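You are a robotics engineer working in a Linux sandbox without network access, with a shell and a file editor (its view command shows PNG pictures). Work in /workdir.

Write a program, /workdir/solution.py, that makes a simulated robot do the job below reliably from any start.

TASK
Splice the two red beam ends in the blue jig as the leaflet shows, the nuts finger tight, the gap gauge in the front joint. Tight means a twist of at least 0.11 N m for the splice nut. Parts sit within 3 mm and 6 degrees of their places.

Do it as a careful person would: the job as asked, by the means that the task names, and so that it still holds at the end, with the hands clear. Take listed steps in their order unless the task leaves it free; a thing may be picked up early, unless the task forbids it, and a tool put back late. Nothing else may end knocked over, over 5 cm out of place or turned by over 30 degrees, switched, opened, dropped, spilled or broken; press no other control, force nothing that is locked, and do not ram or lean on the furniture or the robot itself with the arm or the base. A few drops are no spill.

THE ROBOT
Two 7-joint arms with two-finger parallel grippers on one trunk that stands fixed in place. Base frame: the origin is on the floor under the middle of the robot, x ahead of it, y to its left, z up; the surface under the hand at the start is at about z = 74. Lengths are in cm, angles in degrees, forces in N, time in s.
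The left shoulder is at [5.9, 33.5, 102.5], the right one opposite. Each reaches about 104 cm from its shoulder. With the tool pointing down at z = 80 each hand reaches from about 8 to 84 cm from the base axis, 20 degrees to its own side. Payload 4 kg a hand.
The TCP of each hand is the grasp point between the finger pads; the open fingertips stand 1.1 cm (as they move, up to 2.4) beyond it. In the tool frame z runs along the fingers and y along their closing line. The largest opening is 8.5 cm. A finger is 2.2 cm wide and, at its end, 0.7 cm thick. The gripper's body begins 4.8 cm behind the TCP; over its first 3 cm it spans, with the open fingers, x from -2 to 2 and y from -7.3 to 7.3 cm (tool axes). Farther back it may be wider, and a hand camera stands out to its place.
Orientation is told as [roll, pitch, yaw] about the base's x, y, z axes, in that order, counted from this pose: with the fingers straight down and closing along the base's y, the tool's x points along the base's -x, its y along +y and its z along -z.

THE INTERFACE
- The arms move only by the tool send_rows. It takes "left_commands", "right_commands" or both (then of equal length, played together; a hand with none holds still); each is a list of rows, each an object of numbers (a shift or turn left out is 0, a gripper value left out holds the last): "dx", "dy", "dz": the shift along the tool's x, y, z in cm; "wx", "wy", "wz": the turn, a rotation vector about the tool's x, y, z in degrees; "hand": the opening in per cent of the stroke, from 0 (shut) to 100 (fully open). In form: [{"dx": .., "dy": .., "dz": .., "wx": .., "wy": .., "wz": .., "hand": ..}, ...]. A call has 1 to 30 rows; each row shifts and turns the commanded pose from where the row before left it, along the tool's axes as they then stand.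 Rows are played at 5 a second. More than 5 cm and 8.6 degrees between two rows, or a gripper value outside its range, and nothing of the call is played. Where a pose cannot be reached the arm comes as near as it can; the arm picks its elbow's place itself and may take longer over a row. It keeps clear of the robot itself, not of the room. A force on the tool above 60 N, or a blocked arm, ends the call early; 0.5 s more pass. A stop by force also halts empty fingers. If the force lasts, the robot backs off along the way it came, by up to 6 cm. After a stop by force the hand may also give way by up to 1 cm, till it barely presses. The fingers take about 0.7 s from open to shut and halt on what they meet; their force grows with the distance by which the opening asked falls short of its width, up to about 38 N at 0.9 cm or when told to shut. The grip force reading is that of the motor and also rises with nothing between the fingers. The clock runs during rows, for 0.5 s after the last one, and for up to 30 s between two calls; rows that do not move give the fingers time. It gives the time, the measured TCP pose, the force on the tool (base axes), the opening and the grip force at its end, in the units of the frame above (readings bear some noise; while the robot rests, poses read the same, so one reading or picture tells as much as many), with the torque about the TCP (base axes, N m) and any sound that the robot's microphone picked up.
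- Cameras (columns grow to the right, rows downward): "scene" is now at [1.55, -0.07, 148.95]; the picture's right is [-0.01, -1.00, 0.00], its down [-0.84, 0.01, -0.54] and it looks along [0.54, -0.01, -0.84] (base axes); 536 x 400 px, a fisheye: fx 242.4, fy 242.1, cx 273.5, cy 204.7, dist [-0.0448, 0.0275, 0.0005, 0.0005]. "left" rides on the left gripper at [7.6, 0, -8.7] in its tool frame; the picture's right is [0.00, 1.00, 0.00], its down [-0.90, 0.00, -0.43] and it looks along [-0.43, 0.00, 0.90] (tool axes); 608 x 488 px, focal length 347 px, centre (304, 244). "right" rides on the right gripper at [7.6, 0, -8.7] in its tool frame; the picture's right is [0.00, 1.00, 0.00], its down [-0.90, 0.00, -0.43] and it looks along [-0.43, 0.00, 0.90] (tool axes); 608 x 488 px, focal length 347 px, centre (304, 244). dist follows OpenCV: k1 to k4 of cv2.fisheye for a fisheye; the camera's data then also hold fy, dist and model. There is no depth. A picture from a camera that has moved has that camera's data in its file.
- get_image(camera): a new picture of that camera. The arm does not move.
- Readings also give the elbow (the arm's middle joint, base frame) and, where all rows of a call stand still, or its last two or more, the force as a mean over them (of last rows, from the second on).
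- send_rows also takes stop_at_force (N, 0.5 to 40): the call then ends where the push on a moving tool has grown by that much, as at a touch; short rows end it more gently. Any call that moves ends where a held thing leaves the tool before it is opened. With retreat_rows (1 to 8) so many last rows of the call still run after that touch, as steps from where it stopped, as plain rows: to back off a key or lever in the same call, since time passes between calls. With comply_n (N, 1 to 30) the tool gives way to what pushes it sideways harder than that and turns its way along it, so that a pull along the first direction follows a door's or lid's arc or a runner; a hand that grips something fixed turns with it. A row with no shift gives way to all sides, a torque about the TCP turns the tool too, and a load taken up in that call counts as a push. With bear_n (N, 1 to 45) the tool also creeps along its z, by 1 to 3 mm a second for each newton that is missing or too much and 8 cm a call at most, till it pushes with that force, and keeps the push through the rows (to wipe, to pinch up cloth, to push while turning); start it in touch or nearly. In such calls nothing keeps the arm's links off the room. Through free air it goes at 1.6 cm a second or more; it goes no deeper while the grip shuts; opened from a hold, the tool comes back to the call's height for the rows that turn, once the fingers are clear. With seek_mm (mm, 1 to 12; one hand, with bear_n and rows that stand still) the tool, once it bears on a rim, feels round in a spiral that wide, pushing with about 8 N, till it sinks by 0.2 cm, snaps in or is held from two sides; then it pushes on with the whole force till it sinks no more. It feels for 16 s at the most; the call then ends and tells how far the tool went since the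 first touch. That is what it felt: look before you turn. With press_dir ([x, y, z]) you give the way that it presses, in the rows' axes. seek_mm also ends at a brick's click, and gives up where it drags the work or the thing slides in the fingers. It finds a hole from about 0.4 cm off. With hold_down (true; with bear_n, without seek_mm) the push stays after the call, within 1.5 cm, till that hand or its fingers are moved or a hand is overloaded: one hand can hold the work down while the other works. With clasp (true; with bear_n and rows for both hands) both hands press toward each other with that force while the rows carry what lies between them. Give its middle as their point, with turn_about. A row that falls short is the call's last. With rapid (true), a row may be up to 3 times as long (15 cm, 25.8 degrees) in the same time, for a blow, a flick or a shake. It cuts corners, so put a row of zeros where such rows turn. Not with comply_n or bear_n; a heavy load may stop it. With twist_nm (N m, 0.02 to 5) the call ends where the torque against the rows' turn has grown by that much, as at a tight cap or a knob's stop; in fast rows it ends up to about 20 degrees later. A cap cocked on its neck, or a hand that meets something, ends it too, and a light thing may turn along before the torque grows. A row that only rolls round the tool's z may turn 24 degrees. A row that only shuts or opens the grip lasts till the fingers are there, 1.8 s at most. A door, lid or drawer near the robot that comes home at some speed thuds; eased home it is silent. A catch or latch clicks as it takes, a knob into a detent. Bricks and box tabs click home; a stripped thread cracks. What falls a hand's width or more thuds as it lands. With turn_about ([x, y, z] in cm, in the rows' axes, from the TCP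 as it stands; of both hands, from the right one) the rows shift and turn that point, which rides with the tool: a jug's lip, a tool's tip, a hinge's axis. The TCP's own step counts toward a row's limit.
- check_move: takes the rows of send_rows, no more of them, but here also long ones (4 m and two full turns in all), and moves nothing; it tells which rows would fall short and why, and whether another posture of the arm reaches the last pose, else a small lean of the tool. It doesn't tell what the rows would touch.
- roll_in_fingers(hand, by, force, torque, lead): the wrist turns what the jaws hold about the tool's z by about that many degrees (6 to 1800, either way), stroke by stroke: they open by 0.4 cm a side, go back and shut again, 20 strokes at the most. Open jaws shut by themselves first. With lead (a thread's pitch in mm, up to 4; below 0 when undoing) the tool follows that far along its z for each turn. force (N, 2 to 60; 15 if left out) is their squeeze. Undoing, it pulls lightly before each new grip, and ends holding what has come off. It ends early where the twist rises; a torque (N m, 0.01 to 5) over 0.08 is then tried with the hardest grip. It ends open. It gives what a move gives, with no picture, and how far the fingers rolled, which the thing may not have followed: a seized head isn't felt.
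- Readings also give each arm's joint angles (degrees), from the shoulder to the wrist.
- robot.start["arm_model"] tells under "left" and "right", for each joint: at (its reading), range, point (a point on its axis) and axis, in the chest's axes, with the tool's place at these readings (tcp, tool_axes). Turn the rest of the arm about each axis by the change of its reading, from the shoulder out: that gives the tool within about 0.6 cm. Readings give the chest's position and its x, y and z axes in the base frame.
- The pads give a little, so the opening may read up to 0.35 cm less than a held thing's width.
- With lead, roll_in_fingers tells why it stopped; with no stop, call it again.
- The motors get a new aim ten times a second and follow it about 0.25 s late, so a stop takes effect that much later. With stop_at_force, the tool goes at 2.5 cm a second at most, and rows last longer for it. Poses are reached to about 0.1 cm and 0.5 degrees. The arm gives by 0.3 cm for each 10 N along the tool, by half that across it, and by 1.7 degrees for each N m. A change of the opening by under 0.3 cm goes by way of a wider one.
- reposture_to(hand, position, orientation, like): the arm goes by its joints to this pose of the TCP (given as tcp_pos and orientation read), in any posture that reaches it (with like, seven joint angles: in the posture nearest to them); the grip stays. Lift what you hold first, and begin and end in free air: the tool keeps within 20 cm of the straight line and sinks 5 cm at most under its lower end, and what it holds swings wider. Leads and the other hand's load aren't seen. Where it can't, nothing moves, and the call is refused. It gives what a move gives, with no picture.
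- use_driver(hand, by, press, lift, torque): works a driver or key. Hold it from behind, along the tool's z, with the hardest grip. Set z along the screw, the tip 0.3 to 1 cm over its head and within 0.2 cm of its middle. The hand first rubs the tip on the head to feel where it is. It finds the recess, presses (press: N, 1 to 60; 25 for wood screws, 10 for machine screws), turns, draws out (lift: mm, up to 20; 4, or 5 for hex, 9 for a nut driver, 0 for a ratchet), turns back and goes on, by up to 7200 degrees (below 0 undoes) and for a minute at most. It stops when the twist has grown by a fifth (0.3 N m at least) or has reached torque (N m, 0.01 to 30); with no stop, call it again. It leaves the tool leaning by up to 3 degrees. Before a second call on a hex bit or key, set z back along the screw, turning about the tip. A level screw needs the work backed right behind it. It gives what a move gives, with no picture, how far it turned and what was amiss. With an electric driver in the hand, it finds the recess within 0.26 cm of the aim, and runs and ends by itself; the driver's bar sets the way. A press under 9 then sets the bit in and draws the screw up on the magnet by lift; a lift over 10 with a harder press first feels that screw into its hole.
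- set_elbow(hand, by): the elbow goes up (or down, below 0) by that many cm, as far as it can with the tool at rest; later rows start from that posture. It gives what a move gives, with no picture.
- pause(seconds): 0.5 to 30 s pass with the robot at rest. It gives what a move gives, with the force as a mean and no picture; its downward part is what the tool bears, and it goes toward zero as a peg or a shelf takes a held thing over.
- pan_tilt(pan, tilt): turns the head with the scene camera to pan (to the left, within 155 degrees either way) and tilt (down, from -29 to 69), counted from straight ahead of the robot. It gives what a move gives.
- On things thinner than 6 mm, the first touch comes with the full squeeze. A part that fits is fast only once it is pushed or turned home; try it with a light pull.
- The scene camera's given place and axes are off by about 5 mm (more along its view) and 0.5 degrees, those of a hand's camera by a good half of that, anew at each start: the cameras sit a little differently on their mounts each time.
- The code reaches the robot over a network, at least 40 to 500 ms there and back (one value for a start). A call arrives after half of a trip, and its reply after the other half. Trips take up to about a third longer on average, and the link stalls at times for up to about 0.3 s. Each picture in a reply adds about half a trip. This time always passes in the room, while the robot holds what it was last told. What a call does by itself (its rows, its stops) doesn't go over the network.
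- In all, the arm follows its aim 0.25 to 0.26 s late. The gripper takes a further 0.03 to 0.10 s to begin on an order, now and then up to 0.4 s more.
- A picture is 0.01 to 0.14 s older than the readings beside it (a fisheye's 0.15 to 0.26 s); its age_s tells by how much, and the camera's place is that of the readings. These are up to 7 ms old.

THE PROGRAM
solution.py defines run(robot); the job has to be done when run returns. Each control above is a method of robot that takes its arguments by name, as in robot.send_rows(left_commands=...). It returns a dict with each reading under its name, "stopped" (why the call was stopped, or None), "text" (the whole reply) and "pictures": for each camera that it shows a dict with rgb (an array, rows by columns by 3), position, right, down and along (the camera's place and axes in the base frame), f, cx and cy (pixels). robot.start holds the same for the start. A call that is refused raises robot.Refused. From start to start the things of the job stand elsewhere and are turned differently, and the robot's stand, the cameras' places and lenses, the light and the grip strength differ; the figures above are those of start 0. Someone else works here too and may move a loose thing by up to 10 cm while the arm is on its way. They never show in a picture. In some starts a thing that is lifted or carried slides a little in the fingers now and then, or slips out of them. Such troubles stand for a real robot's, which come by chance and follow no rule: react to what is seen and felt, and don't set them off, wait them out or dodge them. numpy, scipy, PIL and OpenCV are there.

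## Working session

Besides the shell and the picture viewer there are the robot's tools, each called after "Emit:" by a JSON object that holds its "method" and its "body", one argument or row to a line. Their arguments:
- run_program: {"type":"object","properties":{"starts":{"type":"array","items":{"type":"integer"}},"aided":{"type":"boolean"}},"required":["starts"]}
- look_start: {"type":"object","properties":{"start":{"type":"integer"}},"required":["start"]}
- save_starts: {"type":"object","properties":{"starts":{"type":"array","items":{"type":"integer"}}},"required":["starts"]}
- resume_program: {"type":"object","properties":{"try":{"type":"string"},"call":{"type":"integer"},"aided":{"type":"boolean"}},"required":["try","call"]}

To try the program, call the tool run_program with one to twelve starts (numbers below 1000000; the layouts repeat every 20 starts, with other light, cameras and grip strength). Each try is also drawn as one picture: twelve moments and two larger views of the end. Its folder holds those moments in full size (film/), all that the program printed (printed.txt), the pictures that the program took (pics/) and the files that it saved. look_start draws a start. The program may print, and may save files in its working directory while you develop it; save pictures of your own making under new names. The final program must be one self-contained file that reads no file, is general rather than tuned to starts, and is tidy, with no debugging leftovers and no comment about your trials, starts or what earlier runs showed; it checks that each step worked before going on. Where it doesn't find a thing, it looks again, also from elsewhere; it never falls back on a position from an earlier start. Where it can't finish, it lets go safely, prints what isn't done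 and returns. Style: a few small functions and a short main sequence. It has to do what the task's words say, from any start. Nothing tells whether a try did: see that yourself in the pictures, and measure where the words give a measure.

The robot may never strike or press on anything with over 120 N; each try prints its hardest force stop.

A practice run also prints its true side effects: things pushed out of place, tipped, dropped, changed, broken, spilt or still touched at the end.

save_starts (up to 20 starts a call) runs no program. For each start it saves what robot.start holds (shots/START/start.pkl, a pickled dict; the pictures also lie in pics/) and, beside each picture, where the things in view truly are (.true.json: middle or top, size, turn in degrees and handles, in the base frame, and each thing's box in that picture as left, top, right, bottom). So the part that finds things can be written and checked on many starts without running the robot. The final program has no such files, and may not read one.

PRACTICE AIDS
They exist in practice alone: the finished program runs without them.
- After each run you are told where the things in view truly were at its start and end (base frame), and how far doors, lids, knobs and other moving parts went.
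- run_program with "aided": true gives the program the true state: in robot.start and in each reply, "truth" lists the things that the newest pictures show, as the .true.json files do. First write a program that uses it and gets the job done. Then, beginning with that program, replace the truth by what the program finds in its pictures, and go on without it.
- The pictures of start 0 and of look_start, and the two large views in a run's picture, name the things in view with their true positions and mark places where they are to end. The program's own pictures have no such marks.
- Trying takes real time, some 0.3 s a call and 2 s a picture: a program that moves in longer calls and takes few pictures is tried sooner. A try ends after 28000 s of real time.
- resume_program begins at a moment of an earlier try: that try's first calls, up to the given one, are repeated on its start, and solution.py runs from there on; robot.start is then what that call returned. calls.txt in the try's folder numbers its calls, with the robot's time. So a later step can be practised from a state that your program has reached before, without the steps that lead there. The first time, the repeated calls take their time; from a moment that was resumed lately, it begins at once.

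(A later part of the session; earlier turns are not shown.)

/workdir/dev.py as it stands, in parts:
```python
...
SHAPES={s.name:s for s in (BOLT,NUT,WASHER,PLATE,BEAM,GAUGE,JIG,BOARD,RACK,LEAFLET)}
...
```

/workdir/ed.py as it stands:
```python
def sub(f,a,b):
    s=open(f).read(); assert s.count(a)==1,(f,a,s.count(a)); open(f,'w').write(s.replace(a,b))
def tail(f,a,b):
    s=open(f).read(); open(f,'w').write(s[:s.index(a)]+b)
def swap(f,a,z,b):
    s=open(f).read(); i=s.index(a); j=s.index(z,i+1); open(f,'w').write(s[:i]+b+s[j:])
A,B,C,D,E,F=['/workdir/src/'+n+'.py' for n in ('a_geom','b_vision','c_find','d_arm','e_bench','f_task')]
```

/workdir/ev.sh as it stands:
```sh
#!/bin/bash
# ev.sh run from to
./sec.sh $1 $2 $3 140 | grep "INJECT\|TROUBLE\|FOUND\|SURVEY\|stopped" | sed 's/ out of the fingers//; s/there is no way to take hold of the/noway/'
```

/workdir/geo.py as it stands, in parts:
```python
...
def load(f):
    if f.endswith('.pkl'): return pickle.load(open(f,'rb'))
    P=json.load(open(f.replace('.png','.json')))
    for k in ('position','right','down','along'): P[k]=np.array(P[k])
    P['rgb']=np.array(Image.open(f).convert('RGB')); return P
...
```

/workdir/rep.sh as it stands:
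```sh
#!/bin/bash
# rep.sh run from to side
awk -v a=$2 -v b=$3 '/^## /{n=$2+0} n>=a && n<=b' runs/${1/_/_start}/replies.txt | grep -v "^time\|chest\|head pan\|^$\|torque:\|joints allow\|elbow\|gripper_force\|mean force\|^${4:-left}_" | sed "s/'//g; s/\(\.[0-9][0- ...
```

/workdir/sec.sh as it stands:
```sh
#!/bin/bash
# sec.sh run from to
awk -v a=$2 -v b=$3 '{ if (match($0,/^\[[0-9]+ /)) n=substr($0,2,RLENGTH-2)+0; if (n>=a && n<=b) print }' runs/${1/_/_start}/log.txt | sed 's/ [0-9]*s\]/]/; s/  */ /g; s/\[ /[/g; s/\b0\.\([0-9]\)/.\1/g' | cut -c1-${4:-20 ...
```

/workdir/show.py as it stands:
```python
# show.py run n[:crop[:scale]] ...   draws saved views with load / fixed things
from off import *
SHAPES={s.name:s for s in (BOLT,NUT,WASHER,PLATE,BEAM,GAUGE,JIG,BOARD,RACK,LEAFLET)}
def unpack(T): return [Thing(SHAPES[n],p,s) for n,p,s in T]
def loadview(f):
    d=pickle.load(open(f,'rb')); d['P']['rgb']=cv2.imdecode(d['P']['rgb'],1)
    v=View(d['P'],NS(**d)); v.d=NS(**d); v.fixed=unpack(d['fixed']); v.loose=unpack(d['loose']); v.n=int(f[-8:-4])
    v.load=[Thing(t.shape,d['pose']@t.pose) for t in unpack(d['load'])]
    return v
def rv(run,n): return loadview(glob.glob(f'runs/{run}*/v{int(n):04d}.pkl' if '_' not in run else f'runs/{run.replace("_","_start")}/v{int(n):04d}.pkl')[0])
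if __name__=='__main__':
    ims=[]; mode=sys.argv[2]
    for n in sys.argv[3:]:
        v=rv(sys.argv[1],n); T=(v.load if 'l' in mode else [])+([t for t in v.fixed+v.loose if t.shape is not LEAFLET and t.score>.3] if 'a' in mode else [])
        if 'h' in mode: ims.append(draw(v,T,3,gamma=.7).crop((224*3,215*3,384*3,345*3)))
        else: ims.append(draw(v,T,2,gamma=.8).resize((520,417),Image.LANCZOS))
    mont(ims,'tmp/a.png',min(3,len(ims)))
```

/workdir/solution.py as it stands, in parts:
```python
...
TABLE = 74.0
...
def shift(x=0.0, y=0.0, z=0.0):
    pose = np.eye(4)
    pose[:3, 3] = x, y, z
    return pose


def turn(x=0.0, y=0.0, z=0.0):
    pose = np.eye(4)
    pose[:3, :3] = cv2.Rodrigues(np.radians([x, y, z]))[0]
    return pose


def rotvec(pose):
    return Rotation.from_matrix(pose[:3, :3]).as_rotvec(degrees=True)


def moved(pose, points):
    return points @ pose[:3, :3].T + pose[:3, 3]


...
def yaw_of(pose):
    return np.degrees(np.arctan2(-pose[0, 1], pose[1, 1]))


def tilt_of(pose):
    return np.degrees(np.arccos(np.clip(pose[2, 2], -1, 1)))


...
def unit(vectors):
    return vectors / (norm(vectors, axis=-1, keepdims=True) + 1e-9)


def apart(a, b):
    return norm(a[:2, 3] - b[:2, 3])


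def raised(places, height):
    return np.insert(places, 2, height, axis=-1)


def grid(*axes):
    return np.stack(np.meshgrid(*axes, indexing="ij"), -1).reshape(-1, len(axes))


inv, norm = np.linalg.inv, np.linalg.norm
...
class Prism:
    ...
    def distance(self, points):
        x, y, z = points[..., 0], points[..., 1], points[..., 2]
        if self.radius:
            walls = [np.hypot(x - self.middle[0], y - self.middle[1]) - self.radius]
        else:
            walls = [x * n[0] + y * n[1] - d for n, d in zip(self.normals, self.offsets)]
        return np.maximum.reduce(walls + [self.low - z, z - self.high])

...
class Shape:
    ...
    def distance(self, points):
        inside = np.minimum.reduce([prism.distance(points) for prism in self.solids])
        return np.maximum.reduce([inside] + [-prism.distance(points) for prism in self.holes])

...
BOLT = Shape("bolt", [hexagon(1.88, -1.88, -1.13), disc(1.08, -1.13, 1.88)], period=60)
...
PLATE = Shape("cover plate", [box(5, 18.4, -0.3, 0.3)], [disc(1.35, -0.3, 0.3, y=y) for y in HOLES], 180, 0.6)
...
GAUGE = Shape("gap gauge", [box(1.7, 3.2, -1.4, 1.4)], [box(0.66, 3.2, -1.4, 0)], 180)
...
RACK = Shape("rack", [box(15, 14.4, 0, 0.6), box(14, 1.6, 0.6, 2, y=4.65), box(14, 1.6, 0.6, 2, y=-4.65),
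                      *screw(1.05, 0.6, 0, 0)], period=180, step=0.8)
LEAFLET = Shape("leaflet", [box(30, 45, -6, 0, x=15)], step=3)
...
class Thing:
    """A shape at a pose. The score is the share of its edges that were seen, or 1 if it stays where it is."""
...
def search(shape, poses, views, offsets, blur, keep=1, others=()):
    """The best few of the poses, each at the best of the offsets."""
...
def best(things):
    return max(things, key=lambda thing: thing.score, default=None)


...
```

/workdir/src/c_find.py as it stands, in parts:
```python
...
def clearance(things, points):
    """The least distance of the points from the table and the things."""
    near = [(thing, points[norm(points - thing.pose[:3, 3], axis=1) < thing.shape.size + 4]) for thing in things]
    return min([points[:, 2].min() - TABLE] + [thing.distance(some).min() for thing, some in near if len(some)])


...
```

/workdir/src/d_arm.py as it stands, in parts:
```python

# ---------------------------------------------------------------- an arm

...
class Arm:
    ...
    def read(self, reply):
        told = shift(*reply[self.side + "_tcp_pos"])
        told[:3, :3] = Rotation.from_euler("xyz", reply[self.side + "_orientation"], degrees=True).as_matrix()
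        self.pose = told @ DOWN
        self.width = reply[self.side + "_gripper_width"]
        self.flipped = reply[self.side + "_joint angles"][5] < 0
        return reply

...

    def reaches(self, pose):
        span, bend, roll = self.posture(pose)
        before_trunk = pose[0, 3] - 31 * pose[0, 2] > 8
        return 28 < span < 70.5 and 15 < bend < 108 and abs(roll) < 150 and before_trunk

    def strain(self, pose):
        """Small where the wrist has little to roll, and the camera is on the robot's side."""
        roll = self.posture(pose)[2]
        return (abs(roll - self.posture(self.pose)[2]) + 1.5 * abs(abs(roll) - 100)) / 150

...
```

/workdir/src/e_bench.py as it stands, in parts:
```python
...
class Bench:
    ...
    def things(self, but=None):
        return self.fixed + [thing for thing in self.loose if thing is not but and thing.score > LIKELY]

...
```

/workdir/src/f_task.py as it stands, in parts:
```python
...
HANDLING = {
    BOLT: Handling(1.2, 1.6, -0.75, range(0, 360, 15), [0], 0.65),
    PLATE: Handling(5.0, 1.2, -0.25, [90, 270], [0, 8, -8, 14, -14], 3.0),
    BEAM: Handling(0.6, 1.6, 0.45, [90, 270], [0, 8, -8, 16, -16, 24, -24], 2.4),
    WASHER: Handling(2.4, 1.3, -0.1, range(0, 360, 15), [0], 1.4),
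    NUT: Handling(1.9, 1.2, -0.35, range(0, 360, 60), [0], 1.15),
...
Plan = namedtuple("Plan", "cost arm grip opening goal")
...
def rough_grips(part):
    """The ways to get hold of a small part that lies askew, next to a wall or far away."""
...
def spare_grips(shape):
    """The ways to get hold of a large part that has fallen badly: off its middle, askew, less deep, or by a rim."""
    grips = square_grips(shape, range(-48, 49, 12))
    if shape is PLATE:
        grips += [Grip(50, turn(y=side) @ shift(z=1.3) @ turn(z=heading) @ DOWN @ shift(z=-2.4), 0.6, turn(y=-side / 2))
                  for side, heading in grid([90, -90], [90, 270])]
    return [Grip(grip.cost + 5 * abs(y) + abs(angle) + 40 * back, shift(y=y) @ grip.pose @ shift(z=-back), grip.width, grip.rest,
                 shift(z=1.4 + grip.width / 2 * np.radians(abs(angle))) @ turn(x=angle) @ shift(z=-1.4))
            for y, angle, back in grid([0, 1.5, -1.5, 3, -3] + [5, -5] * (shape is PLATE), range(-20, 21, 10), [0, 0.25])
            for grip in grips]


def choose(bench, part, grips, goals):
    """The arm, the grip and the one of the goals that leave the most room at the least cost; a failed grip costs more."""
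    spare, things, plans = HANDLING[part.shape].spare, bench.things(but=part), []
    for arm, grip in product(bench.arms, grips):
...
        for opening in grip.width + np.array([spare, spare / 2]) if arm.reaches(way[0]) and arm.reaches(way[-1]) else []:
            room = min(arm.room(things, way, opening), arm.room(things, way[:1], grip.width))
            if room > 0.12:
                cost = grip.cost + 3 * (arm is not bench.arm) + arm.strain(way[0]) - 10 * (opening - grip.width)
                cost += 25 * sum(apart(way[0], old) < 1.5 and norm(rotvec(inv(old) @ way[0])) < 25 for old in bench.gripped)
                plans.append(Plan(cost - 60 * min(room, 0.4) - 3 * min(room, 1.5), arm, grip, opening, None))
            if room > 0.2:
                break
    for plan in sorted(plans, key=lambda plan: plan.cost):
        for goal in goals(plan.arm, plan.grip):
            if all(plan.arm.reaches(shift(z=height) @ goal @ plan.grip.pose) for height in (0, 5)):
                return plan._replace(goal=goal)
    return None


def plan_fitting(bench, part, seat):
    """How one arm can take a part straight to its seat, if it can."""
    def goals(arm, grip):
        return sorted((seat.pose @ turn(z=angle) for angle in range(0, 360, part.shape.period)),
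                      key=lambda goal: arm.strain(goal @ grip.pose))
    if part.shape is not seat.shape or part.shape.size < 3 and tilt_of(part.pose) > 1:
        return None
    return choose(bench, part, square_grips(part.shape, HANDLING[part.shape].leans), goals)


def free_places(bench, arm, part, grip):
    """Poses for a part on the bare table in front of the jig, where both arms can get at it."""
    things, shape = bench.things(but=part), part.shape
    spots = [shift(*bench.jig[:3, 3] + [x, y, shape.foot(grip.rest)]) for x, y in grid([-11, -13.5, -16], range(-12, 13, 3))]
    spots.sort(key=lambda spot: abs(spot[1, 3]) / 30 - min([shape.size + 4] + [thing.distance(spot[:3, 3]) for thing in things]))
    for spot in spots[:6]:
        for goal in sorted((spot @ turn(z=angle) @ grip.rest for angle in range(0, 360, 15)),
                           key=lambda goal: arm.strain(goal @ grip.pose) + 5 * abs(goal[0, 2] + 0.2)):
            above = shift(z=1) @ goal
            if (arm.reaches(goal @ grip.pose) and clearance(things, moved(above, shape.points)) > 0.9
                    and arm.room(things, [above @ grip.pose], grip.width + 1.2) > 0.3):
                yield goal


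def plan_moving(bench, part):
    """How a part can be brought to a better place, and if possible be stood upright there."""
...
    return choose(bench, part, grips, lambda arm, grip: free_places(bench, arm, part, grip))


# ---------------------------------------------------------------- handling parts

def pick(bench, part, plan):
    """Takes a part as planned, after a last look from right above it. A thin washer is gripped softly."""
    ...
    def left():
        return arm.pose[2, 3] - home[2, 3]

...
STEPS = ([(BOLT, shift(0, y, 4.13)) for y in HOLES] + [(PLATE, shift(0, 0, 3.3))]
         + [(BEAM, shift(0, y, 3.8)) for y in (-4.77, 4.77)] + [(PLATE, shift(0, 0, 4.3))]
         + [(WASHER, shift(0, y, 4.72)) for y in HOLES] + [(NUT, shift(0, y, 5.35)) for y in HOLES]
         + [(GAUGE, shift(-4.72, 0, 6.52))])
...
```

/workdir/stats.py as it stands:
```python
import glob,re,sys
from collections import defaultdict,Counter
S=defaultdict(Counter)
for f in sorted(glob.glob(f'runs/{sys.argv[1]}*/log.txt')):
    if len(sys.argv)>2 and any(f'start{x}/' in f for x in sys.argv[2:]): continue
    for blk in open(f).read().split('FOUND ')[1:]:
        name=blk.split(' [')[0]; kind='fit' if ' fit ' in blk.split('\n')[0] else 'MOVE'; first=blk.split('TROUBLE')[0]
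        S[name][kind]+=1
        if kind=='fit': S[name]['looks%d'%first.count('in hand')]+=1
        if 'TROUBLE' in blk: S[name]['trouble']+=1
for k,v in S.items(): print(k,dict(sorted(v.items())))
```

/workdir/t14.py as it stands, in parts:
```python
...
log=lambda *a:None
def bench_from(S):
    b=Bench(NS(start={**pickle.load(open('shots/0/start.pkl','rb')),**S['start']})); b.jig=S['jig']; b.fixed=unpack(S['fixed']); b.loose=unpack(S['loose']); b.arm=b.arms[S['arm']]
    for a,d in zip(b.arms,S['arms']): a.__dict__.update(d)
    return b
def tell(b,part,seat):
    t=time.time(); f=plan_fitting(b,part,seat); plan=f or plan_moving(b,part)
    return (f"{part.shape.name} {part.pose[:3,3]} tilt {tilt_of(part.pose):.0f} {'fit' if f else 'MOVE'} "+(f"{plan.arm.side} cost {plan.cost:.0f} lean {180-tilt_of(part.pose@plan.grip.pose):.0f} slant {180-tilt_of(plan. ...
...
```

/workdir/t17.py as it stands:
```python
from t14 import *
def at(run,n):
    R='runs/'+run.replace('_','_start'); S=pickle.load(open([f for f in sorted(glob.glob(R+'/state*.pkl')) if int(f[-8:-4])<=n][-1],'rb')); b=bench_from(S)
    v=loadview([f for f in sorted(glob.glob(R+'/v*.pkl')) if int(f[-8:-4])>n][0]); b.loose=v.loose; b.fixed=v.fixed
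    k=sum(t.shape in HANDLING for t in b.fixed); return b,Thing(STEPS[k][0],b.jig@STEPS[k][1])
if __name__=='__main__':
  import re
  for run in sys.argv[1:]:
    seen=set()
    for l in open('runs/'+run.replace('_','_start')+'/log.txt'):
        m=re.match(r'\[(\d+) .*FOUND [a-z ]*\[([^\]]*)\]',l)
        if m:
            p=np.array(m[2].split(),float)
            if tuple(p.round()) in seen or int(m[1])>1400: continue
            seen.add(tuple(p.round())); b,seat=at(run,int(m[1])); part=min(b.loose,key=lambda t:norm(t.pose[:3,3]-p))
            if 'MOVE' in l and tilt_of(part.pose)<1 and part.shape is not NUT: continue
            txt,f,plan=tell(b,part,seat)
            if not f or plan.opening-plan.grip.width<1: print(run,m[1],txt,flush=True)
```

```bash
cd /workdir; ./sec.sh 019_56 500 585 150 | grep -v "truth\|STATE\|last look" | tail -12; grep -h "out of reach" runs/019*/replies.txt | cut -c1-230;  ./ev.sh 019_48 170 420; grep -h "TROUBLE.*slipped" runs/019*/log.txt | cut -c1-100; python stats.py 019 56
```

```text
[522] down [.08 -.02 .02]
[523] gripped 1.86 [.5, .4, .2]
[527] in hand 1.86 kept [.01 -.04 -0. ] .44 slid [-.02 -.03 .02] [0. -4. 1.] .45
[530] set down [.06 -.08 -.07]
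[543] FOUND beam end [74.76 42.12 76.75] 155.95 .00 .64 fit ('left', -44, 0, 0, .6, 2.2)
[551] down [0. .01 -.04]
[552] gripped .67 [.2, .5, 1.0]
[556] in hand .62 kept [-0. -0. -.08] .26 slid [-.04 -.01 .35] [1. -0. -0.] .47
[559] touch [.04 .02 -.16] [-1.0, -.6, -4.6]
[569] placed beam end [-0. .05 -.01] [0. 0. -0.] .56
[578] FOUND beam end [74.09 27.28 76.75] 31.73 .00 .66 fit ('left', -44, 0, 0, .6, 2.2)
[585] down [.01 .04 .13]
left hand out of reach, approached as far as the arm can: row 22 (row 22: the arm would meet the other arm; short by 3.1 cm and 4.0 degrees)
left hand out of reach, approached as far as the arm can: row 22 (row 22: the arm would meet the other arm; short by 2.7 cm and 3.0 degrees)
[180] FOUND bolt [39.03 -4.81 74.83] 90.75 96.23 .36 MOVE ('right', -20, 48, 48, 1.1, 2.7)
[210] FOUND bolt [36.45 .05 75.88] .79 .00 .40 fit ('right', -43, 0, 0, 1.2, 2.8)
[259] FOUND bolt [31.54 -29.59 74.82] 70.36 96.41 .36 MOVE ('left', -10, 36, 60, 1.1, 2.7)
[262] TROUBLE the arm fell short [27.82 -26.2 81.75]
[283] FOUND bolt [31.53 -29.59 74.83] 66.03 96.54 .36 MOVE ('left', 15, 36, 61, 1.1, 2.7)
[286] TROUBLE the arm fell short [27.28 -26.45 82. ]
[307] FOUND bolt [31.53 -29.58 74.85] 66.36 95.89 .37 MOVE ('left', 16, 0, 96, 1.1, 2.7)
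[340] FOUND bolt [36.54 .03 74.75] 176.05 96.91 .34 MOVE ('left', -19, 48, 49, 1.1, 2.7)
[371] FOUND bolt [36.46 -2.95 75.88] 14.13 .00 .46 fit ('left', -43, 0, 0, 1.2, 2.8)
[402] stopped: stopped in row 3 (left hand): it sank and bears again, or is held from two sides; the commanded pose is now the measured one
[489 867s] TROUBLE the washer slipped out of the fingers [ 62.27 -17.15  77.92]
[660 1059s] TROUBLE the washer slipped out of the fingers [59.93 -7.17 81.81]
[700 1114s] TROUBLE the washer slipped out of the fingers [ 56.89 -36.66  78.27]
[710 1431s] TROUBLE the nut slipped out of the fingers [43.69 -2.27 81.55]
[262 426s] TROUBLE the bolt slipped out of the fingers [55.66 -2.61 87.25]
[593 969s] TROUBLE the washer slipped out of the fingers [64.3  -5.28 86.34]
[812 1357s] TROUBLE the washer slipped out of the fingers [51.47 -1.31 80.28]
[642 1151s] TROUBLE the washer slipped out of the fingers [ 49.34 -21.02  78.67]
[631 1189s] TROUBLE the washer slipped out of the fingers [49.96  2.45 82.25]
[456 846s] TROUBLE the washer slipped out of the fingers [44.06  7.95 82.63]
[559 828s] TROUBLE the washer slipped out of the fingers [49.85 12.14 81.61]
[360 587s] TROUBLE the cover plate slipped out of the fingers [64.48  6.07 86.8 ]
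bolt {'MOVE': 19, 'fit': 44, 'looks1': 38, 'looks2': 6, 'trouble': 3}
cover plate {'fit': 22, 'looks1': 22}
beam end {'fit': 23, 'looks0': 1, 'looks1': 19, 'looks2': 3, 'trouble': 1}
washer {'MOVE': 9, 'fit': 50, 'looks0': 6, 'looks1': 43, 'looks2': 1, 'trouble': 13}
nut {'MOVE': 7, 'fit': 48, 'looks0': 4, 'looks1': 44, 'trouble': 5}
gap gauge {'fit': 12, 'looks1': 9, 'looks2': 1, 'looks3': 1, 'looks7': 1, 'trouble': 1}
```

```bash
cd /workdir && ./sec.sh 019_56 338 400 150 | grep -v "STATE\|last look"; ./rep.sh 019_56 356 360 right 300 | sed 's/joint angles: \[[^]]*\]//'; ls runs/019_start56/v03[5-9]* | tr '\n' ' ' | sed 's/runs.019_start56.//g'; export OMP_NUM_THREADS=1; python show.py 019_56 a $(ls runs/019_start56/v03[6-9]* | head -3 | sed 's/.*v0//; s/.pkl//')
```

```text
[338] placed bolt [.02 .07 -.02] [-0. 0. -1.] .46
[338] truth-believed [.01 .06 -.03] yaw -.93 tilt 0
[349] FOUND cover plate [50.59 32.02 76.3 ] .56 .00 .66 fit ('left', -37, 0, 0, 5.0, 6.2)
[357] down [.11 .1 -.03]
[358] gripped 5.02 [-.5, .0, .0]
[360] stopped: stopped in row 13 (left hand): the held thing left the tool; the commanded pose is now the measured one
[360] TROUBLE the cover plate slipped out of the fingers [64.48 6.07 86.8 ]
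[378] placed cover plate [.11 0. .09] [0. -2. 0.] .29
[378] placed bolt [-.01 .02 .01] [-0. -1. 1.] .50
[378] truth-believed [-0. -.04 -.03] yaw .07 tilt 0
[378] placed bolt [-.04 .01 -.04] [-1. -1. 6.] .50
[378] truth-believed [0. -.04 -.03] yaw 3.07 tilt 0
[378] placed bolt [.03 .07 -.14] [-1. -3. 3.] .16
[378] placed bolt [.08 -0. .08] [-2. 1. 1.] .48
[378] truth-believed [.01 -.04 -.03] yaw .07 tilt 0

356 send_rows {commands: (2, )} tcp_pos: [50.64, 32.0, 78.79] orientation: [0.1, -0.1, 90.4] contact_force: [-0.6, 0.4, 0.3] gripper_width: 6.2  
357 send_rows {commands: (7, ), stop_at_force: 3.5} tcp_pos: [50.72, 32.13, 78.12] orientation: [-0.4, 0.4, 90.4] contact_force: [0.2, -0.4, -0.3] gripper_width: 6.2  
358 send_rows {commands: (2, {hand: 0.0})} tcp_pos: [50.68, 32.13, 78.14] orientation: [-0.3, 0.4, 90.3] contact_force: [-0.5, 0.0, 0.0] gripper_width: 5.02  
359 send_rows {commands: (11, ), stop_at_force: 20} tcp_pos: [50.68, 32.07, 83.17] orientation: [-0.3, 0.4, 90.4] contact_force: [-0.6, -1.6, -4.8] gripper_width: 5.02  
360 send_rows {commands: (14, )} tcp_pos: [64.48, 6.07, 86.8] orientation: [-0.3, 0.4, 89.8] contact_force: [-1.0, -0.3, -0.2] gripper_width: 0.02  stopped in row 13 (left hand): the held thing left the tool 

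v0352.pkl v0366.pkl v0369.pkl v0372.pkl v0375.pkl v0378.pkl v0381.pkl v0384.pkl v0387.pkl v0390.pkl v0393.pkl v0396.pkl v0399.pkl 
```

View /workdir/tmp/a.png

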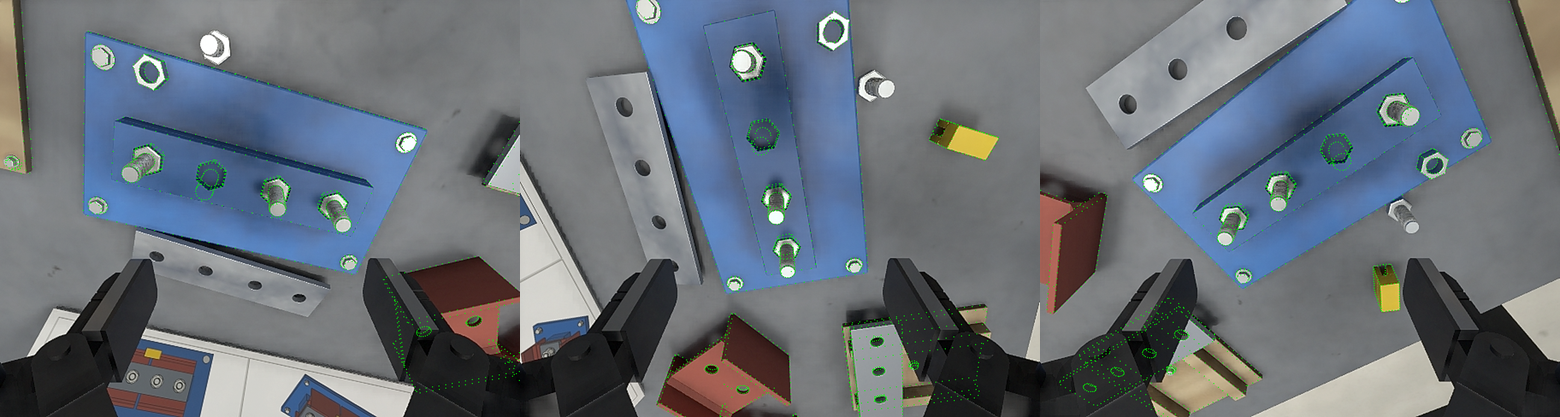

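```bash
cd /workdir && cat > mc.py <<'E'
from t17 import *
def heightmap(things,J):
    o=J[:2,3]-[30,50]; H=np.full((700,1000),TABLE)
    for t in things:
        if t.shape is LEAFLET: continue
        r=t.shape.size+.2; i0,j0=np.maximum(((t.pose[:2,3]-r-o)*10).astype(int),0); i1,j1=np.minimum(((t.pose[:2,3]+r-o)*10).astype(int),H.shape)
        if i1<=i0 or j1<=j0: continue
        xy=np.dstack(np.meshgrid(np.arange(i0,i1),np.arange(j0,j1),indexing='ij'))/10+o
        loc=moved(inv(t.pose),raised(xy,t.pose[2,3]))
        for p in t.shape.solids:
            loc[...,2]=(p.low+p.high)/2; H[i0:i1,j0:j1]=np.maximum(H[i0:i1,j0:j1],np.where(p.distance(loc)<0,t.pose[2,3]+p.high,0))
    return H,o
def body(shape):
    s=.35 if shape.size>3 else .12; lo,hi=shape.points.min(0),shape.points.max(0)
    P=grid(*[np.linspace(a,b,int((b-a)/s)+2) for a,b in zip(lo,hi)]); return P[shape.distance(P)<.01]
def settle(shape,B,H,o,xy,R,rng):
    def z(xy,R):
        p=B@R[:3,:3].T; ij=((p[:,:2]+xy-o)*10).round().astype(int).clip(0,[699,999]); return (H[ij[:,0],ij[:,1]]-p[:,2]).max()
    cur=z(xy,R)
    for k in range(1500):
        s=rng.choice([1,.3,.1]); d=rng.normal(size=2)*.15*s; R2=turn(*rng.normal(size=2)*5*s,rng.normal()*s)@R; n=z(xy+d,R2)
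        if n+.35*norm(d)<cur: cur,xy,R=n,xy+d,R2
    if tilt_of(R)<1.5: R=turn(z=yaw_of(R))
    return shift(*xy,cur)@R
def sample(seed,ks):
    rng=np.random.default_rng(seed); R=rng.choice([r for r in sorted(glob.glob('runs/019_*')) if '56' not in r]); k=rng.choice(ks)
    S=[S for S in (pickle.load(open(f,'rb')) for f in sorted(glob.glob(R+'/state*.pkl'))) if sum(SHAPES[n] in HANDLING for n,_,_ in S['fixed'])==k][-1]
    b=bench_from(S); seat=Thing(STEPS[k][0],b.jig@STEPS[k][1]); part=best(t for t in b.loose if t.shape is seat.shape)
    H,o=heightmap(b.things(but=part),b.jig); f=min(1,rng.uniform(.2,1.15)); way=(seat.pose-part.pose)[:2,3]
    xy=part.pose[:2,3]+f*way+unit(way)*2+rng.normal(size=2)*2.5
    rot=turn(z=yaw_of(b.jig)+(rng.normal()*8 if rng.random()<.5 else rng.uniform(0,180)))
    if seat.shape in (BOLT,GAUGE): rot=rot@(turn(x=90) if seat.shape is BOLT else turn(y=90))
    part.pose=settle(part.shape,body(part.shape),H,o,xy,rot,rng)
    return b,seat,part,R[-2:],k
if __name__=='__main__':
    for seed in eval(sys.argv[2]):
        b,seat,part,R,k=sample(seed,eval(sys.argv[1])); txt,f,plan=tell(b,part,seat)
        print(seed,R,k,(inv(b.jig)@part.pose)[:3,3].round(1),'yaw',round(yaw_of(part.pose)),txt,flush=True)
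E
export OMP_NUM_THREADS=1 OPENBLAS_NUM_THREADS=1; (timeout 1500 python mc.py "[4,7,4,7,5,6]" "range(90)" > tmp/mc_large.txt 2>&1 &) ; timeout 1500 python mc.py "[2,3,8,9,10,11,8,9,10,11,12,14,15,16]" "range(90)" > tmp/mc_small.txt 2>&1
```

```text
Still running in the background as job /tmp/bash_jobs.1000/16e3a3f0666d (pid 6000).
```

```bash
cd /workdir && wc -l tmp/mc_*.txt; for f in tmp/mc_*.txt; do grep -c " fit " $f; grep "NONE\|Error" $f | sed 's/  */ /g'; done
```

```text
   90 tmp/mc_large.txt
   55 tmp/mc_small.txt
  145 total
68
11 25 4 [-2.9 5.8 2.7] yaw 0 cover plate [57.07 10.75 76.66] tilt 36 MOVE NONE 21s
19 35 4 [ 3.2 -4.2 2.7] yaw -5 cover plate [ 68.24 -14.17 76.66] tilt 35 MOVE NONE 5s
32 t5 4 [-3.5 7.1 2.5] yaw 171 cover plate [56.49 12.08 76.54] tilt 32 MOVE NONE 26s
35 25 4 [-2.6 10.2 2.7] yaw -9 cover plate [57.35 15.21 76.65] tilt 30 MOVE NONE 47s
48 25 4 [-2.9 8.5 2.9] yaw 153 cover plate [57.1 13.51 76.85] tilt 27 MOVE NONE 64s
60 25 7 [-2.9 15.8 0.3] yaw 99 cover plate [57.13 20.83 74.3 ] tilt 0 MOVE NONE 20s
30
19 35 11 [ 2.3 -10.7 1.1] yaw -12 washer [ 67.33 -20.7 75.07] tilt 0 MOVE NONE 49s
38 26 8 [ -3.7 -10.6 1.1] yaw 10 washer [ 51.28 -15.55 75.07] tilt 0 MOVE NONE 62s
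```

```bash
cd /workdir && python - <<'E'
from ed import *
sub(D,'''    def reaches(self, pose):
''','''    def reaches(self, pose, stretch=0):
''')
sub(D,"28 < span < 70.5 and","28 < span < 70.5 + stretch and")
sub(D,"pose[0, 3] - 31 * pose[0, 2] > 8","pose[0, 3] - 31 * pose[0, 2] > 8 + max(0, abs(pose[1, 3] - self.shoulder[1]) - 52)")
swap(F,"def choose(","def plan_fitting",'''def choose(bench, part, grips, goals, least=0.12, stretch=0):
    """The arm, the grip and the one of the goals that leave the most room at the least cost; a failed grip costs more."""
    spare, things, plans = HANDLING[part.shape].spare, bench.things(but=part), []
    for arm, grip in product(bench.arms, grips):
        way = [shift(z=0.2) @ part.pose @ grip.pose @ grip.skew @ shift(z=-back) for back in (0, 1, 2.5, 5)]
        if not (arm.reaches(way[0], stretch) and arm.reaches(way[-1], stretch)):
            continue
        for opening in grip.width + np.array([spare, spare / 2]):
            room = min(arm.room(things, way, opening), arm.room(things, way[:1], grip.width))
            if room > least:
                cost = grip.cost + 3 * (arm is not bench.arm) + arm.strain(way[0]) - 10 * (opening - grip.width)
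                cost += 25 * sum(apart(way[0], old) < 1.5 and norm(rotvec(inv(old) @ way[0])) < 25 for old in bench.gripped)
                plans.append(Plan(cost - 60 * min(room, 0.4) - 3 * min(room, 1.5), arm, grip, opening, None))
            if room > 0.2:
                break
    for plan in sorted(plans, key=lambda plan: plan.cost):
        for goal in goals(plan.arm, plan.grip):
            if all(plan.arm.reaches(shift(z=height) @ goal @ plan.grip.pose) for height in (0, 5)):
                return plan._replace(goal=goal)
    return None


''')
swap(F,"def plan_moving","# ------",'''def plan_moving(bench, part):
    """How a part can be brought to a better place and if possible stood upright; if need be with no margins left."""
    def goals(arm, grip):
        return free_places(bench, arm, part, grip)
    grips = rough_grips(part) if part.shape.size < 3 else spare_grips(part.shape)
    return choose(bench, part, grips, goals) or choose(bench, part, grips, goals, least=-0.1, stretch=2.3)


''')
sub(F,"[5, -5] * (shape is PLATE)","[5, -5, 7.5, -7.5] * (shape is PLATE)")
E
export OMP_NUM_THREADS=1 OPENBLAS_NUM_THREADS=1; grep "NONE\|Error" tmp/mc_small.txt | sed 's/  */ /g'; wc -l tmp/mc_small.txt; pkill -f mc.py; grep -m1 "FOUND cover.*None" runs/019_start56/log.txt; cat > t18.py <<'E'
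from t17 import *
import re
n=int(re.search(r'\[(\d+) .*FOUND cover.*None',open('runs/019_start56/log.txt').read())[1])
b,seat=at('019_56',n); part=min(b.loose,key=lambda t:norm(t.pose[:3,3]-[75,6,75]))
txt,f,plan=tell(b,part,seat); print(txt,plan and round(tilt_of(plan.grip.skew)),flush=True)
E
(python t18.py; python mc.py "[2,3,8,9,10,11,8,9,10,11,12,14,15,16]" "[19,38]") > tmp/x.txt 2>&1 & python mc.py "[4,7,4,7,5,6]" "[11,19,32,35,48,60]" | sed 's/  */ /g'; wait; cat tmp/x.txt
```

```text
19 35 11 [ 2.3 -10.7 1.1] yaw -12 washer [ 67.33 -20.7 75.07] tilt 0 MOVE NONE 49s
38 26 8 [ -3.7 -10.6 1.1] yaw 10 washer [ 51.28 -15.55 75.07] tilt 0 MOVE NONE 62s
55 tmp/mc_small.txt
[614 982s] FOUND cover plate [75.2   6.1  74.81] 174.41 12.48 0.62 MOVE None
Still running in the background as job /tmp/bash_jobs.1000/91dabc2a7236 (pid 6245).
```

```bash
cd /workdir; ps aux --sort=-%cpu | head -5 | cut -c1-200; cat tmp/x.txt; cat /tmp/bash_jobs.1000/91dabc2a7236/stdout | tail -7; tail -3 tmp/mc_small.txt
```

```text
USER       PID %CPU %MEM    VSZ   RSS TTY      STAT START   TIME COMMAND
root      2425  0.5  0.0      0     0 ?        I    15:24   2:19 [kdamond.0]
root         1  0.4  0.3  66596 14352 ?        S<Ll 13:23   2:41 /process_api --firecracker-init --addr 0.0.0.0:2024 --max-ws-buffer-size 32768 --block-local-connections --log-vsock-port 5002 --contro
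root      6266  0.3  0.0      0     0 ?        I    22:42   0:00 [kworker/0:1-virtio_vsock]
cover plate [75.2   6.1  74.81] tilt 12 MOVE left cost 60 lean 38 slant 36 yaw -96 w 5.0/5.6 at [-3.81  0.    5.61] rest 0 25s 10
19 35 11 [  2.3 -10.7   1.1] yaw -12 washer [ 67.33 -20.7   75.07] tilt 0 MOVE right cost -0 lean 0 slant 0 yaw -102 w 2.4/3.7 at [0.75 0.   2.3 ] rest 0 104s
38 26 8 [ -3.7 -10.6   1.1] yaw 10 washer [ 51.28 -15.55  75.07] tilt 0 MOVE left cost 8 lean 0 slant 0 yaw -110 w 2.4/3.7 at [ 0.4 -0.   2.3] rest 0 163s
19 35 11 [ 2.3 -10.7 1.1] yaw -12 washer [ 67.33 -20.7 75.07] tilt 0 MOVE NONE 49s
38 26 8 [ -3.7 -10.6 1.1] yaw 10 washer [ 51.28 -15.55 75.07] tilt 0 MOVE NONE 62s
55 tmp/mc_small.txt
[614 982s] FOUND cover plate [75.2   6.1  74.81] 174.41 12.48 0.62 MOVE None
52 53 10 [-1.4 -8.3  4.7] yaw 174 washer [48.57 -3.27 78.72] tilt 0 fit right cost -26 lean 0 slant 0 yaw -156 w 2.4/3.7 at [-0.   0.   2.3] rest 0 1s
53 48 2 [ 3.4 -5.1  1.7] yaw -172 bolt [53.43 -5.11 75.7 ] tilt 99 MOVE right cost 80 lean 0 slant 99 yaw -174 w 4.8/6.4 at [-0.75 -0.49  1.7 ] rest 99 8s
54 29 9 [ 0.4 -0.1  4.7] yaw 10 washer [50.39  4.93 78.72] tilt 0 fit right cost -26 lean 0 slant 0 yaw -65 w 2.4/3.7 at [-0.  -0.   2.3] rest 0 1s
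```

```bash
cd /workdir && pkill -f "python mc.py"; pkill -f "python3.13 mc.py"; cat > t20.py <<'E'
from mc import *
for ks,seed in [([4,7,4,7,5,6],s) for s in eval(sys.argv[1])]+[([2,3,8,9,10,11,8,9,10,11,12,14,15,16],s) for s in eval(sys.argv[2])]:
    b,seat,part,R,k=sample(seed,ks)
    grips = rough_grips(part) if part.shape.size < 3 else spare_grips(part.shape)
    for least,st in ((.12,0),(-.1,2.3)):
        L=[]; t=time.time(); choose(b,part,grips,lambda a,g:L.append((a,g)) or [],least,st)
        print(seed,R,k,part.shape.name,part.pose[:3,3],round(tilt_of(part.pose)),len(grips),len(L),'%.0fs'%(time.time()-t),[(a.side,round(g.cost),round(g.width,1),round(180-tilt_of(g.rest@g.pose)),len(list(free_places(b,a,part,g)))) for a,g in L[:3]],flush=True)
        if L: break
E
export OMP_NUM_THREADS=1 OPENBLAS_NUM_THREADS=1; timeout 500 python t20.py "[11,19,32]" "[55]" > tmp/x.txt 2>&1 & timeout 500 python t20.py "[35,48,60]" "[]"; wait; cat tmp/x.txt
```

```text
35 25 4 cover plate [57.35 15.21 76.65] 30 1980 306 25s [('right', 25, 5.0, 0, 0), ('left', 37, 5.0, 12, 0), ('right', 25, 5.0, 0, 0)]
48 25 4 cover plate [57.1  13.51 76.85] 27 1980 600 24s [('right', 15, 5.0, 0, 0), ('left', 25, 5.0, 0, 0), ('left', 25, 5.0, 0, 0)]
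60 25 7 cover plate [57.13 20.83 74.3 ] 0 1980 66 24s [('left', 38, 5.0, 0, 0), ('left', 35, 5.0, 0, 0), ('left', 48, 5.0, 0, 0)]
11 25 4 cover plate [57.07 10.75 76.66] 36 1980 29 30s [('left', 62, 5.0, 24, 0), ('left', 62, 5.0, 24, 0), ('left', 60, 5.0, 12, 0)]
19 35 4 cover plate [ 68.24 -14.17  76.66] 35 1980 34 7s [('right', 88, 0.6, 45, 15), ('right', 88, 0.6, 45, 15), ('left', 88, 0.6, 45, 12)]
32 t5 4 cover plate [56.49 12.08 76.54] 32 1980 181 28s [('right', 38, 5.0, 0, 0), ('right', 28, 5.0, 0, 0), ('left', 50, 5.0, 12, 0)]
55 53 14 nut [48.52  9.27 79.1 ] 0 4944 67 105s [('right', 19, np.float64(2.2), 0, 120), ('right', 19, np.float64(2.2), 0, 120), ('right', 34, np.float64(1.9), 48, 8)]
```

```bash
cd /workdir && python - <<'E'
from ed import *
swap(F,"def free_places","def plan_moving",'''def free_places(bench, arm, part, grip):
    """Poses for a part on the bare table in front of the jig, where both arms get at it, or for a plate on its rack."""
    things, shape, foot = bench.things(but=part), part.shape, part.shape.foot(grip.rest)
    spots = sorted(bench.jig[:3, 3] + grid([-11, -13.5, -16], range(-12, 13, 3), [foot]),
                   key=lambda spot: abs(spot[1]) / 30 - min([shape.size + 4] + [thing.distance(spot) for thing in things]))
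    racks = [(thing.pose @ shift(x, 0, 2 + foot), 180) for thing in things for x in (4.5, -4.5) if thing.shape is RACK]
    for spot, step in racks * (shape is PLATE) + [(shift(*spot), 15) for spot in spots[:8]]:
        for goal in sorted((spot @ turn(z=angle) @ grip.rest for angle in range(0, 360, step)),
                           key=lambda goal: arm.strain(goal @ grip.pose) + 5 * abs(goal[0, 2] + 0.2)):
            above = shift(z=1) @ goal
            if (arm.reaches(goal @ grip.pose) and clearance(things, moved(above, shape.points)) > 0.9
                    and arm.room(things, [above @ grip.pose], grip.width + 1.2) > 0.3 and apart(goal, part.pose) > 2):
                yield goal


''')
sub(F,"for plan in sorted(plans, key=lambda plan: plan.cost):","for plan in sorted(plans, key=lambda plan: plan.cost)[:200]:")
E
for s in 31 30 48 35; do grep -B6 "TROUBLE the \(washer does not\|fingers missed\)" runs/019_start$s/log.txt | grep -v "STATE\|^--" | sed 's/ [0-9]*s\]/]/; s/  */ /g; s/\[ /[/g; s/\b0\.\([0-9]\)/.\1/g' | grep -v "placed washer.* \.[4-9][0-9]$\|roll" | cut -c1-130; done
```

```text
[615] truth-believed [-.05 .05 -.03] yaw 6.18 tilt 1
[615] in hand 2.37 kept [.01 -.03 0. ] .40 slid [.02 -.04 0. ] [0. 0. 0.] .41
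[619] touch [.02 .01 .31] [1.1, .4, .0]
[621] touch [0. 0. .31] [-.6, -1.4, 1.2]
[631] truth-believed [.09 .06 -.02] yaw -3.04 tilt 0
[631] TROUBLE the washer does not sit right [60.11 2.83 87.69]
[495] FOUND washer [57. -36.68 74.92] -.93 .00 .62 fit ('right', -26, 0, 0, 2.4, 3.7)
[498] last look [.02 .01] .58
[506] down [.07 .04 -.13]
[507] stopped: stopped in row 2 (right hand): the held thing left the tool; the commanded pose is now the measured one
[507] gripped 1.92 [.8, .8, .8]
[507] TROUBLE the fingers missed the washer [57.18 -36.62 77.47]
[601] truth-believed [.1 .05 -.02] yaw 2.14 tilt 0
[610] FOUND washer [57.01 -36.65 74.92] 3.03 .00 .60 fit ('right', -26, 0, 0, 2.4, 3.7)
[613] last look [.03 .01] .55
[619] down [.04 .03 -.12]
[620] gripped 2.05 [-.8, 1.2, 8.7]
[620] TROUBLE the fingers missed the washer [57.17 -36.52 77.44]
[849] FOUND nut [45.51 -21.53 75.3 ] 43.18 .00 .50 fit ('right', -33, 0, 0, 1.9, 3.1)
[852] last look [-.01 -.01] .45
[857] down [-.04 .01 -.05]
[858] gripped .01 [-.1, -.1, -.7]
[858] TROUBLE the fingers missed the nut [45.47 -21.53 77.32]
[906] FOUND nut [65.33 -40.86 75.3 ] 43.47 .00 .52 fit ('right', -33, 0, 0, 1.9, 3.1)
[909] last look [-.01 -.01] .48
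[913] down [.07 -.14 -.02]
[914] gripped .02 [.7, .0, .2]
[914] TROUBLE the fingers missed the nut [65.38 -41. 77.34]
```

```bash
cd /workdir && ./rep.sh 019_30 504 509 left 400 | sed 's/joint angles: \[[^]]*\]//; s/the force on the tool changed.*//; s/orientation: \[[^]]*\]//';  ./rep.sh 019_30 618 621 left 400 | sed 's/joint angles: \[[^]]*\]//; s/the force on the tool changed.*//; s/orientation: \[[^]]*\]//'; ./ev.sh 019_48 858 900; ./ev.sh 019_35 914 990; ./sec.sh 019_31 621 665 130; python - <<'E'
import glob,re
for f in sorted(glob.glob('/workdir/runs/01[59]*/log.txt')):
    out=''
    for blk in open(f).read().split('FOUND ')[1:]:
        if blk.startswith('washer') and ' fit ' in blk.split('\n')[0] and 'gripped' in blk:
            z=float(re.search(r'([\d.]+) *\]',blk)[1]); d=float(re.search(r'down \[.*?([-\d.]+) *\]',blk)[1]); g=re.search(r'gripped ([\d.]+) \[.*?([-\d.]+) *\]',blk)
            out+=f" {'T' if z<74.5 else 'B' if z<75.3 else 'S'}{d:+.2f}/{g[1]}/{float(g[2]):.0f}{'!' if 'TROUBLE' in blk else ' '}"
    print(f[14:-8],out)
E
```

```text
504 send_rows {commands: (2, )} tcp_pos: [57.06, -36.63, 77.93]  contact_force: [-0.7, -0.3, 0.2] gripper_width: 3.72  
505 send_rows {commands: (11, ), stop_at_force: 3.5} tcp_pos: [57.1, -36.63, 77.09]  contact_force: [-0.4, -0.2, 1.8] gripper_width: 3.72  stopped in row 10 (right hand): 
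506 send_rows {commands: (4, ), stop_at_force: 3.5} tcp_pos: [57.09, -36.63, 77.09]  contact_force: [-0.5, -0.2, 0.8] gripper_width: 3.72  stopped in row 3 (right hand): 
507 send_rows {commands: (2, {hand: 22.94})} tcp_pos: [57.18, -36.62, 77.47]  contact_force: [0.8, 0.8, 0.8] gripper_width: 1.92  stopped in row 2 (right hand): the held thing left the tool 
508 send_rows {commands: (2, {hand: 34.35})} tcp_pos: [57.19, -36.62, 77.47]  contact_force: [0.4, 0.1, -0.4] gripper_width: 2.95  
509 send_rows {commands: (8, )} tcp_pos: [56.92, -36.4, 87.06]  contact_force: [-0.9, -0.4, -0.1] gripper_width: 2.95  


618 send_rows {commands: (10, ), stop_at_force: 3.5} tcp_pos: [57.05, -36.62, 77.1]  contact_force: [-0.4, -0.3, 0.2] gripper_width: 3.71  stopped in row 10 (right hand): 
619 send_rows {commands: (4, ), stop_at_force: 3.5} tcp_pos: [57.08, -36.61, 77.1]  contact_force: [-0.2, -0.2, -0.8] gripper_width: 3.71  stopped in row 3 (right hand): 
620 send_rows {commands: (2, {hand: 22.94})} tcp_pos: [57.17, -36.52, 77.44]  contact_force: [-0.8, 1.2, 8.7] gripper_width: 2.05  
621 send_rows {commands: (2, {hand: 35.88})} tcp_pos: [57.2, -36.54, 77.44]  contact_force: [0.3, 0.2, 0.2] gripper_width: 3.08  

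[858] TROUBLE the fingers missed the nut [45.47 -21.53 77.32]
[879] FOUND nut [46.99 -26.43 75.3 ] 36.26 .00 .50 fit ('right', -33, 0, 0, 1.9, 3.1)
[914] TROUBLE the fingers missed the nut [65.38 -41. 77.34]
[935] FOUND nut [67.07 -46.06 75.3 ] 41.82 .00 .51 fit ('right', -33, 0, 0, 1.9, 3.1)
[957] stopped: the twist at the wrist rose to the torque asked for
[959] stopped: the twist at the wrist rose to the torque asked for
[970] FOUND nut [60.25 -35.13 75.3 ] -12.66 .00 .53 fit ('right', -33, 0, 0, 1.9, 3.1)
[621] touch [0. 0. .31] [-.6, -1.4, 1.2]
[631] placed washer [.04 .01 .01] [7. 0. -2.] .42
[631] truth-believed [.09 .06 -.02] yaw -3.04 tilt 0
[631] TROUBLE the washer does not sit right [60.11 2.83 87.69]
[647] placed washer [.05 .02 .02] [2. -3. 3.] .42
[647] truth-believed [.09 .06 -.02] yaw -3.04 tilt 0
[647] === STATE 12 cpu 117 wall 1658
[656] FOUND nut [55.14 -14.55 75.3 ] 23.81 .00 .48 fit ('left', -31, 0, 0, 1.9, 3.1)
[661] last look [-.04 -.05] .54
[665] down [-.05 .01 -0. ]
015_start20  B-0.12/2.39/3  B-0.14/2.28/3  S-0.37/2.40/2  S-0.52/2.35/-0 
015_start21  S-0.41/2.39/-0  B-0.15/2.41/2! B-0.13/2.34/2! T-0.15/2.34/2  T-0.14/2.40/3! T-0.15/2.39/2 
015_start23  B-0.14/2.42/2  B-0.14/2.38/2  T-0.14/2.40/3  S-0.47/2.39/1 
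015_start24  S-0.46/2.34/0  S-0.38/2.41/1  S-0.51/2.40/0  B-0.13/2.26/1 
015_start27  B-0.13/2.29/3  B-0.15/2.39/3! S-0.25/2.41/-0  S-0.35/2.38/-0 
015_start28 
015_start32  T-0.10/2.31/4! S-0.43/2.43/0  T-0.14/2.27/3  T-0.12/2.41/3  S-0.33/2.40/3 
015_start33  S-0.37/2.41/0  S-0.39/2.41/3  B-0.13/2.27/2  B-0.12/2.40/3 
015_start34  S-0.39/2.40/-1  B-0.14/2.37/3! B-0.12/2.36/3! B-0.12/2.28/2  B-0.14/2.41/2! B-0.13/2.37/2 
015_start36 
015_start37  S-0.49/2.40/0  S-0.38/2.39/1  B+0.22/1.96/1! T-0.15/2.39/2  B+0.21/2.00/1! B-0.14/2.34/3 
015_start39  S-0.41/2.41/-0  S-0.37/2.40/-1  B-0.14/2.26/3  S-0.42/2.39/0 
019_start22  T-0.14/2.41/3  S-0.41/2.36/-2  S-0.40/2.40/-0  S-0.36/2.34/-0 
019_start25  S-0.47/2.39/-0  B-0.14/2.26/3  S-0.45/2.40/2  S-0.52/2.42/0 
019_start26  S-0.33/2.41/-0  S-0.27/2.41/0  B-0.14/2.28/3  S-0.38/2.40/0 
019_start29  S-0.52/2.36/0  S-0.36/2.36/0  B-0.14/2.26/3  S-0.39/2.40/0 
019_start30  B-0.13/1.92/1! B-0.14/2.26/4  S-0.37/2.39/3  B-0.12/2.05/9! B-0.15/2.39/8! B-0.12/2.37/2! B-0.14/2.37/2 
019_start31  T-0.13/2.28/3  T-0.15/2.35/2  S-0.45/2.41/0  S-0.30/2.37/0!
019_start35  B-0.12/2.38/5! T-0.12/2.39/7  S-0.38/2.41/-1  B-0.14/2.28/2  T-0.15/2.33/3! T-0.13/2.27/3 
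019_start38  S-0.40/2.38/0  S-0.32/2.36/0  S-0.25/2.31/7! T-0.14/2.39/2  S-0.51/2.38/0 
019_start48  B-0.15/2.40/3  B-0.11/2.39/2! S-0.41/2.35/1  S-0.27/2.38/0 
019_start5  T-0.14/2.31/2  S-0.44/2.39/-1  S-0.34/2.34/-0  S-0.37/2.36/-1 
019_start53  B-0.12/2.32/3! S-0.37/2.41/0  B-0.11/2.29/2  S-0.40/2.36/1 
019_start56 
```

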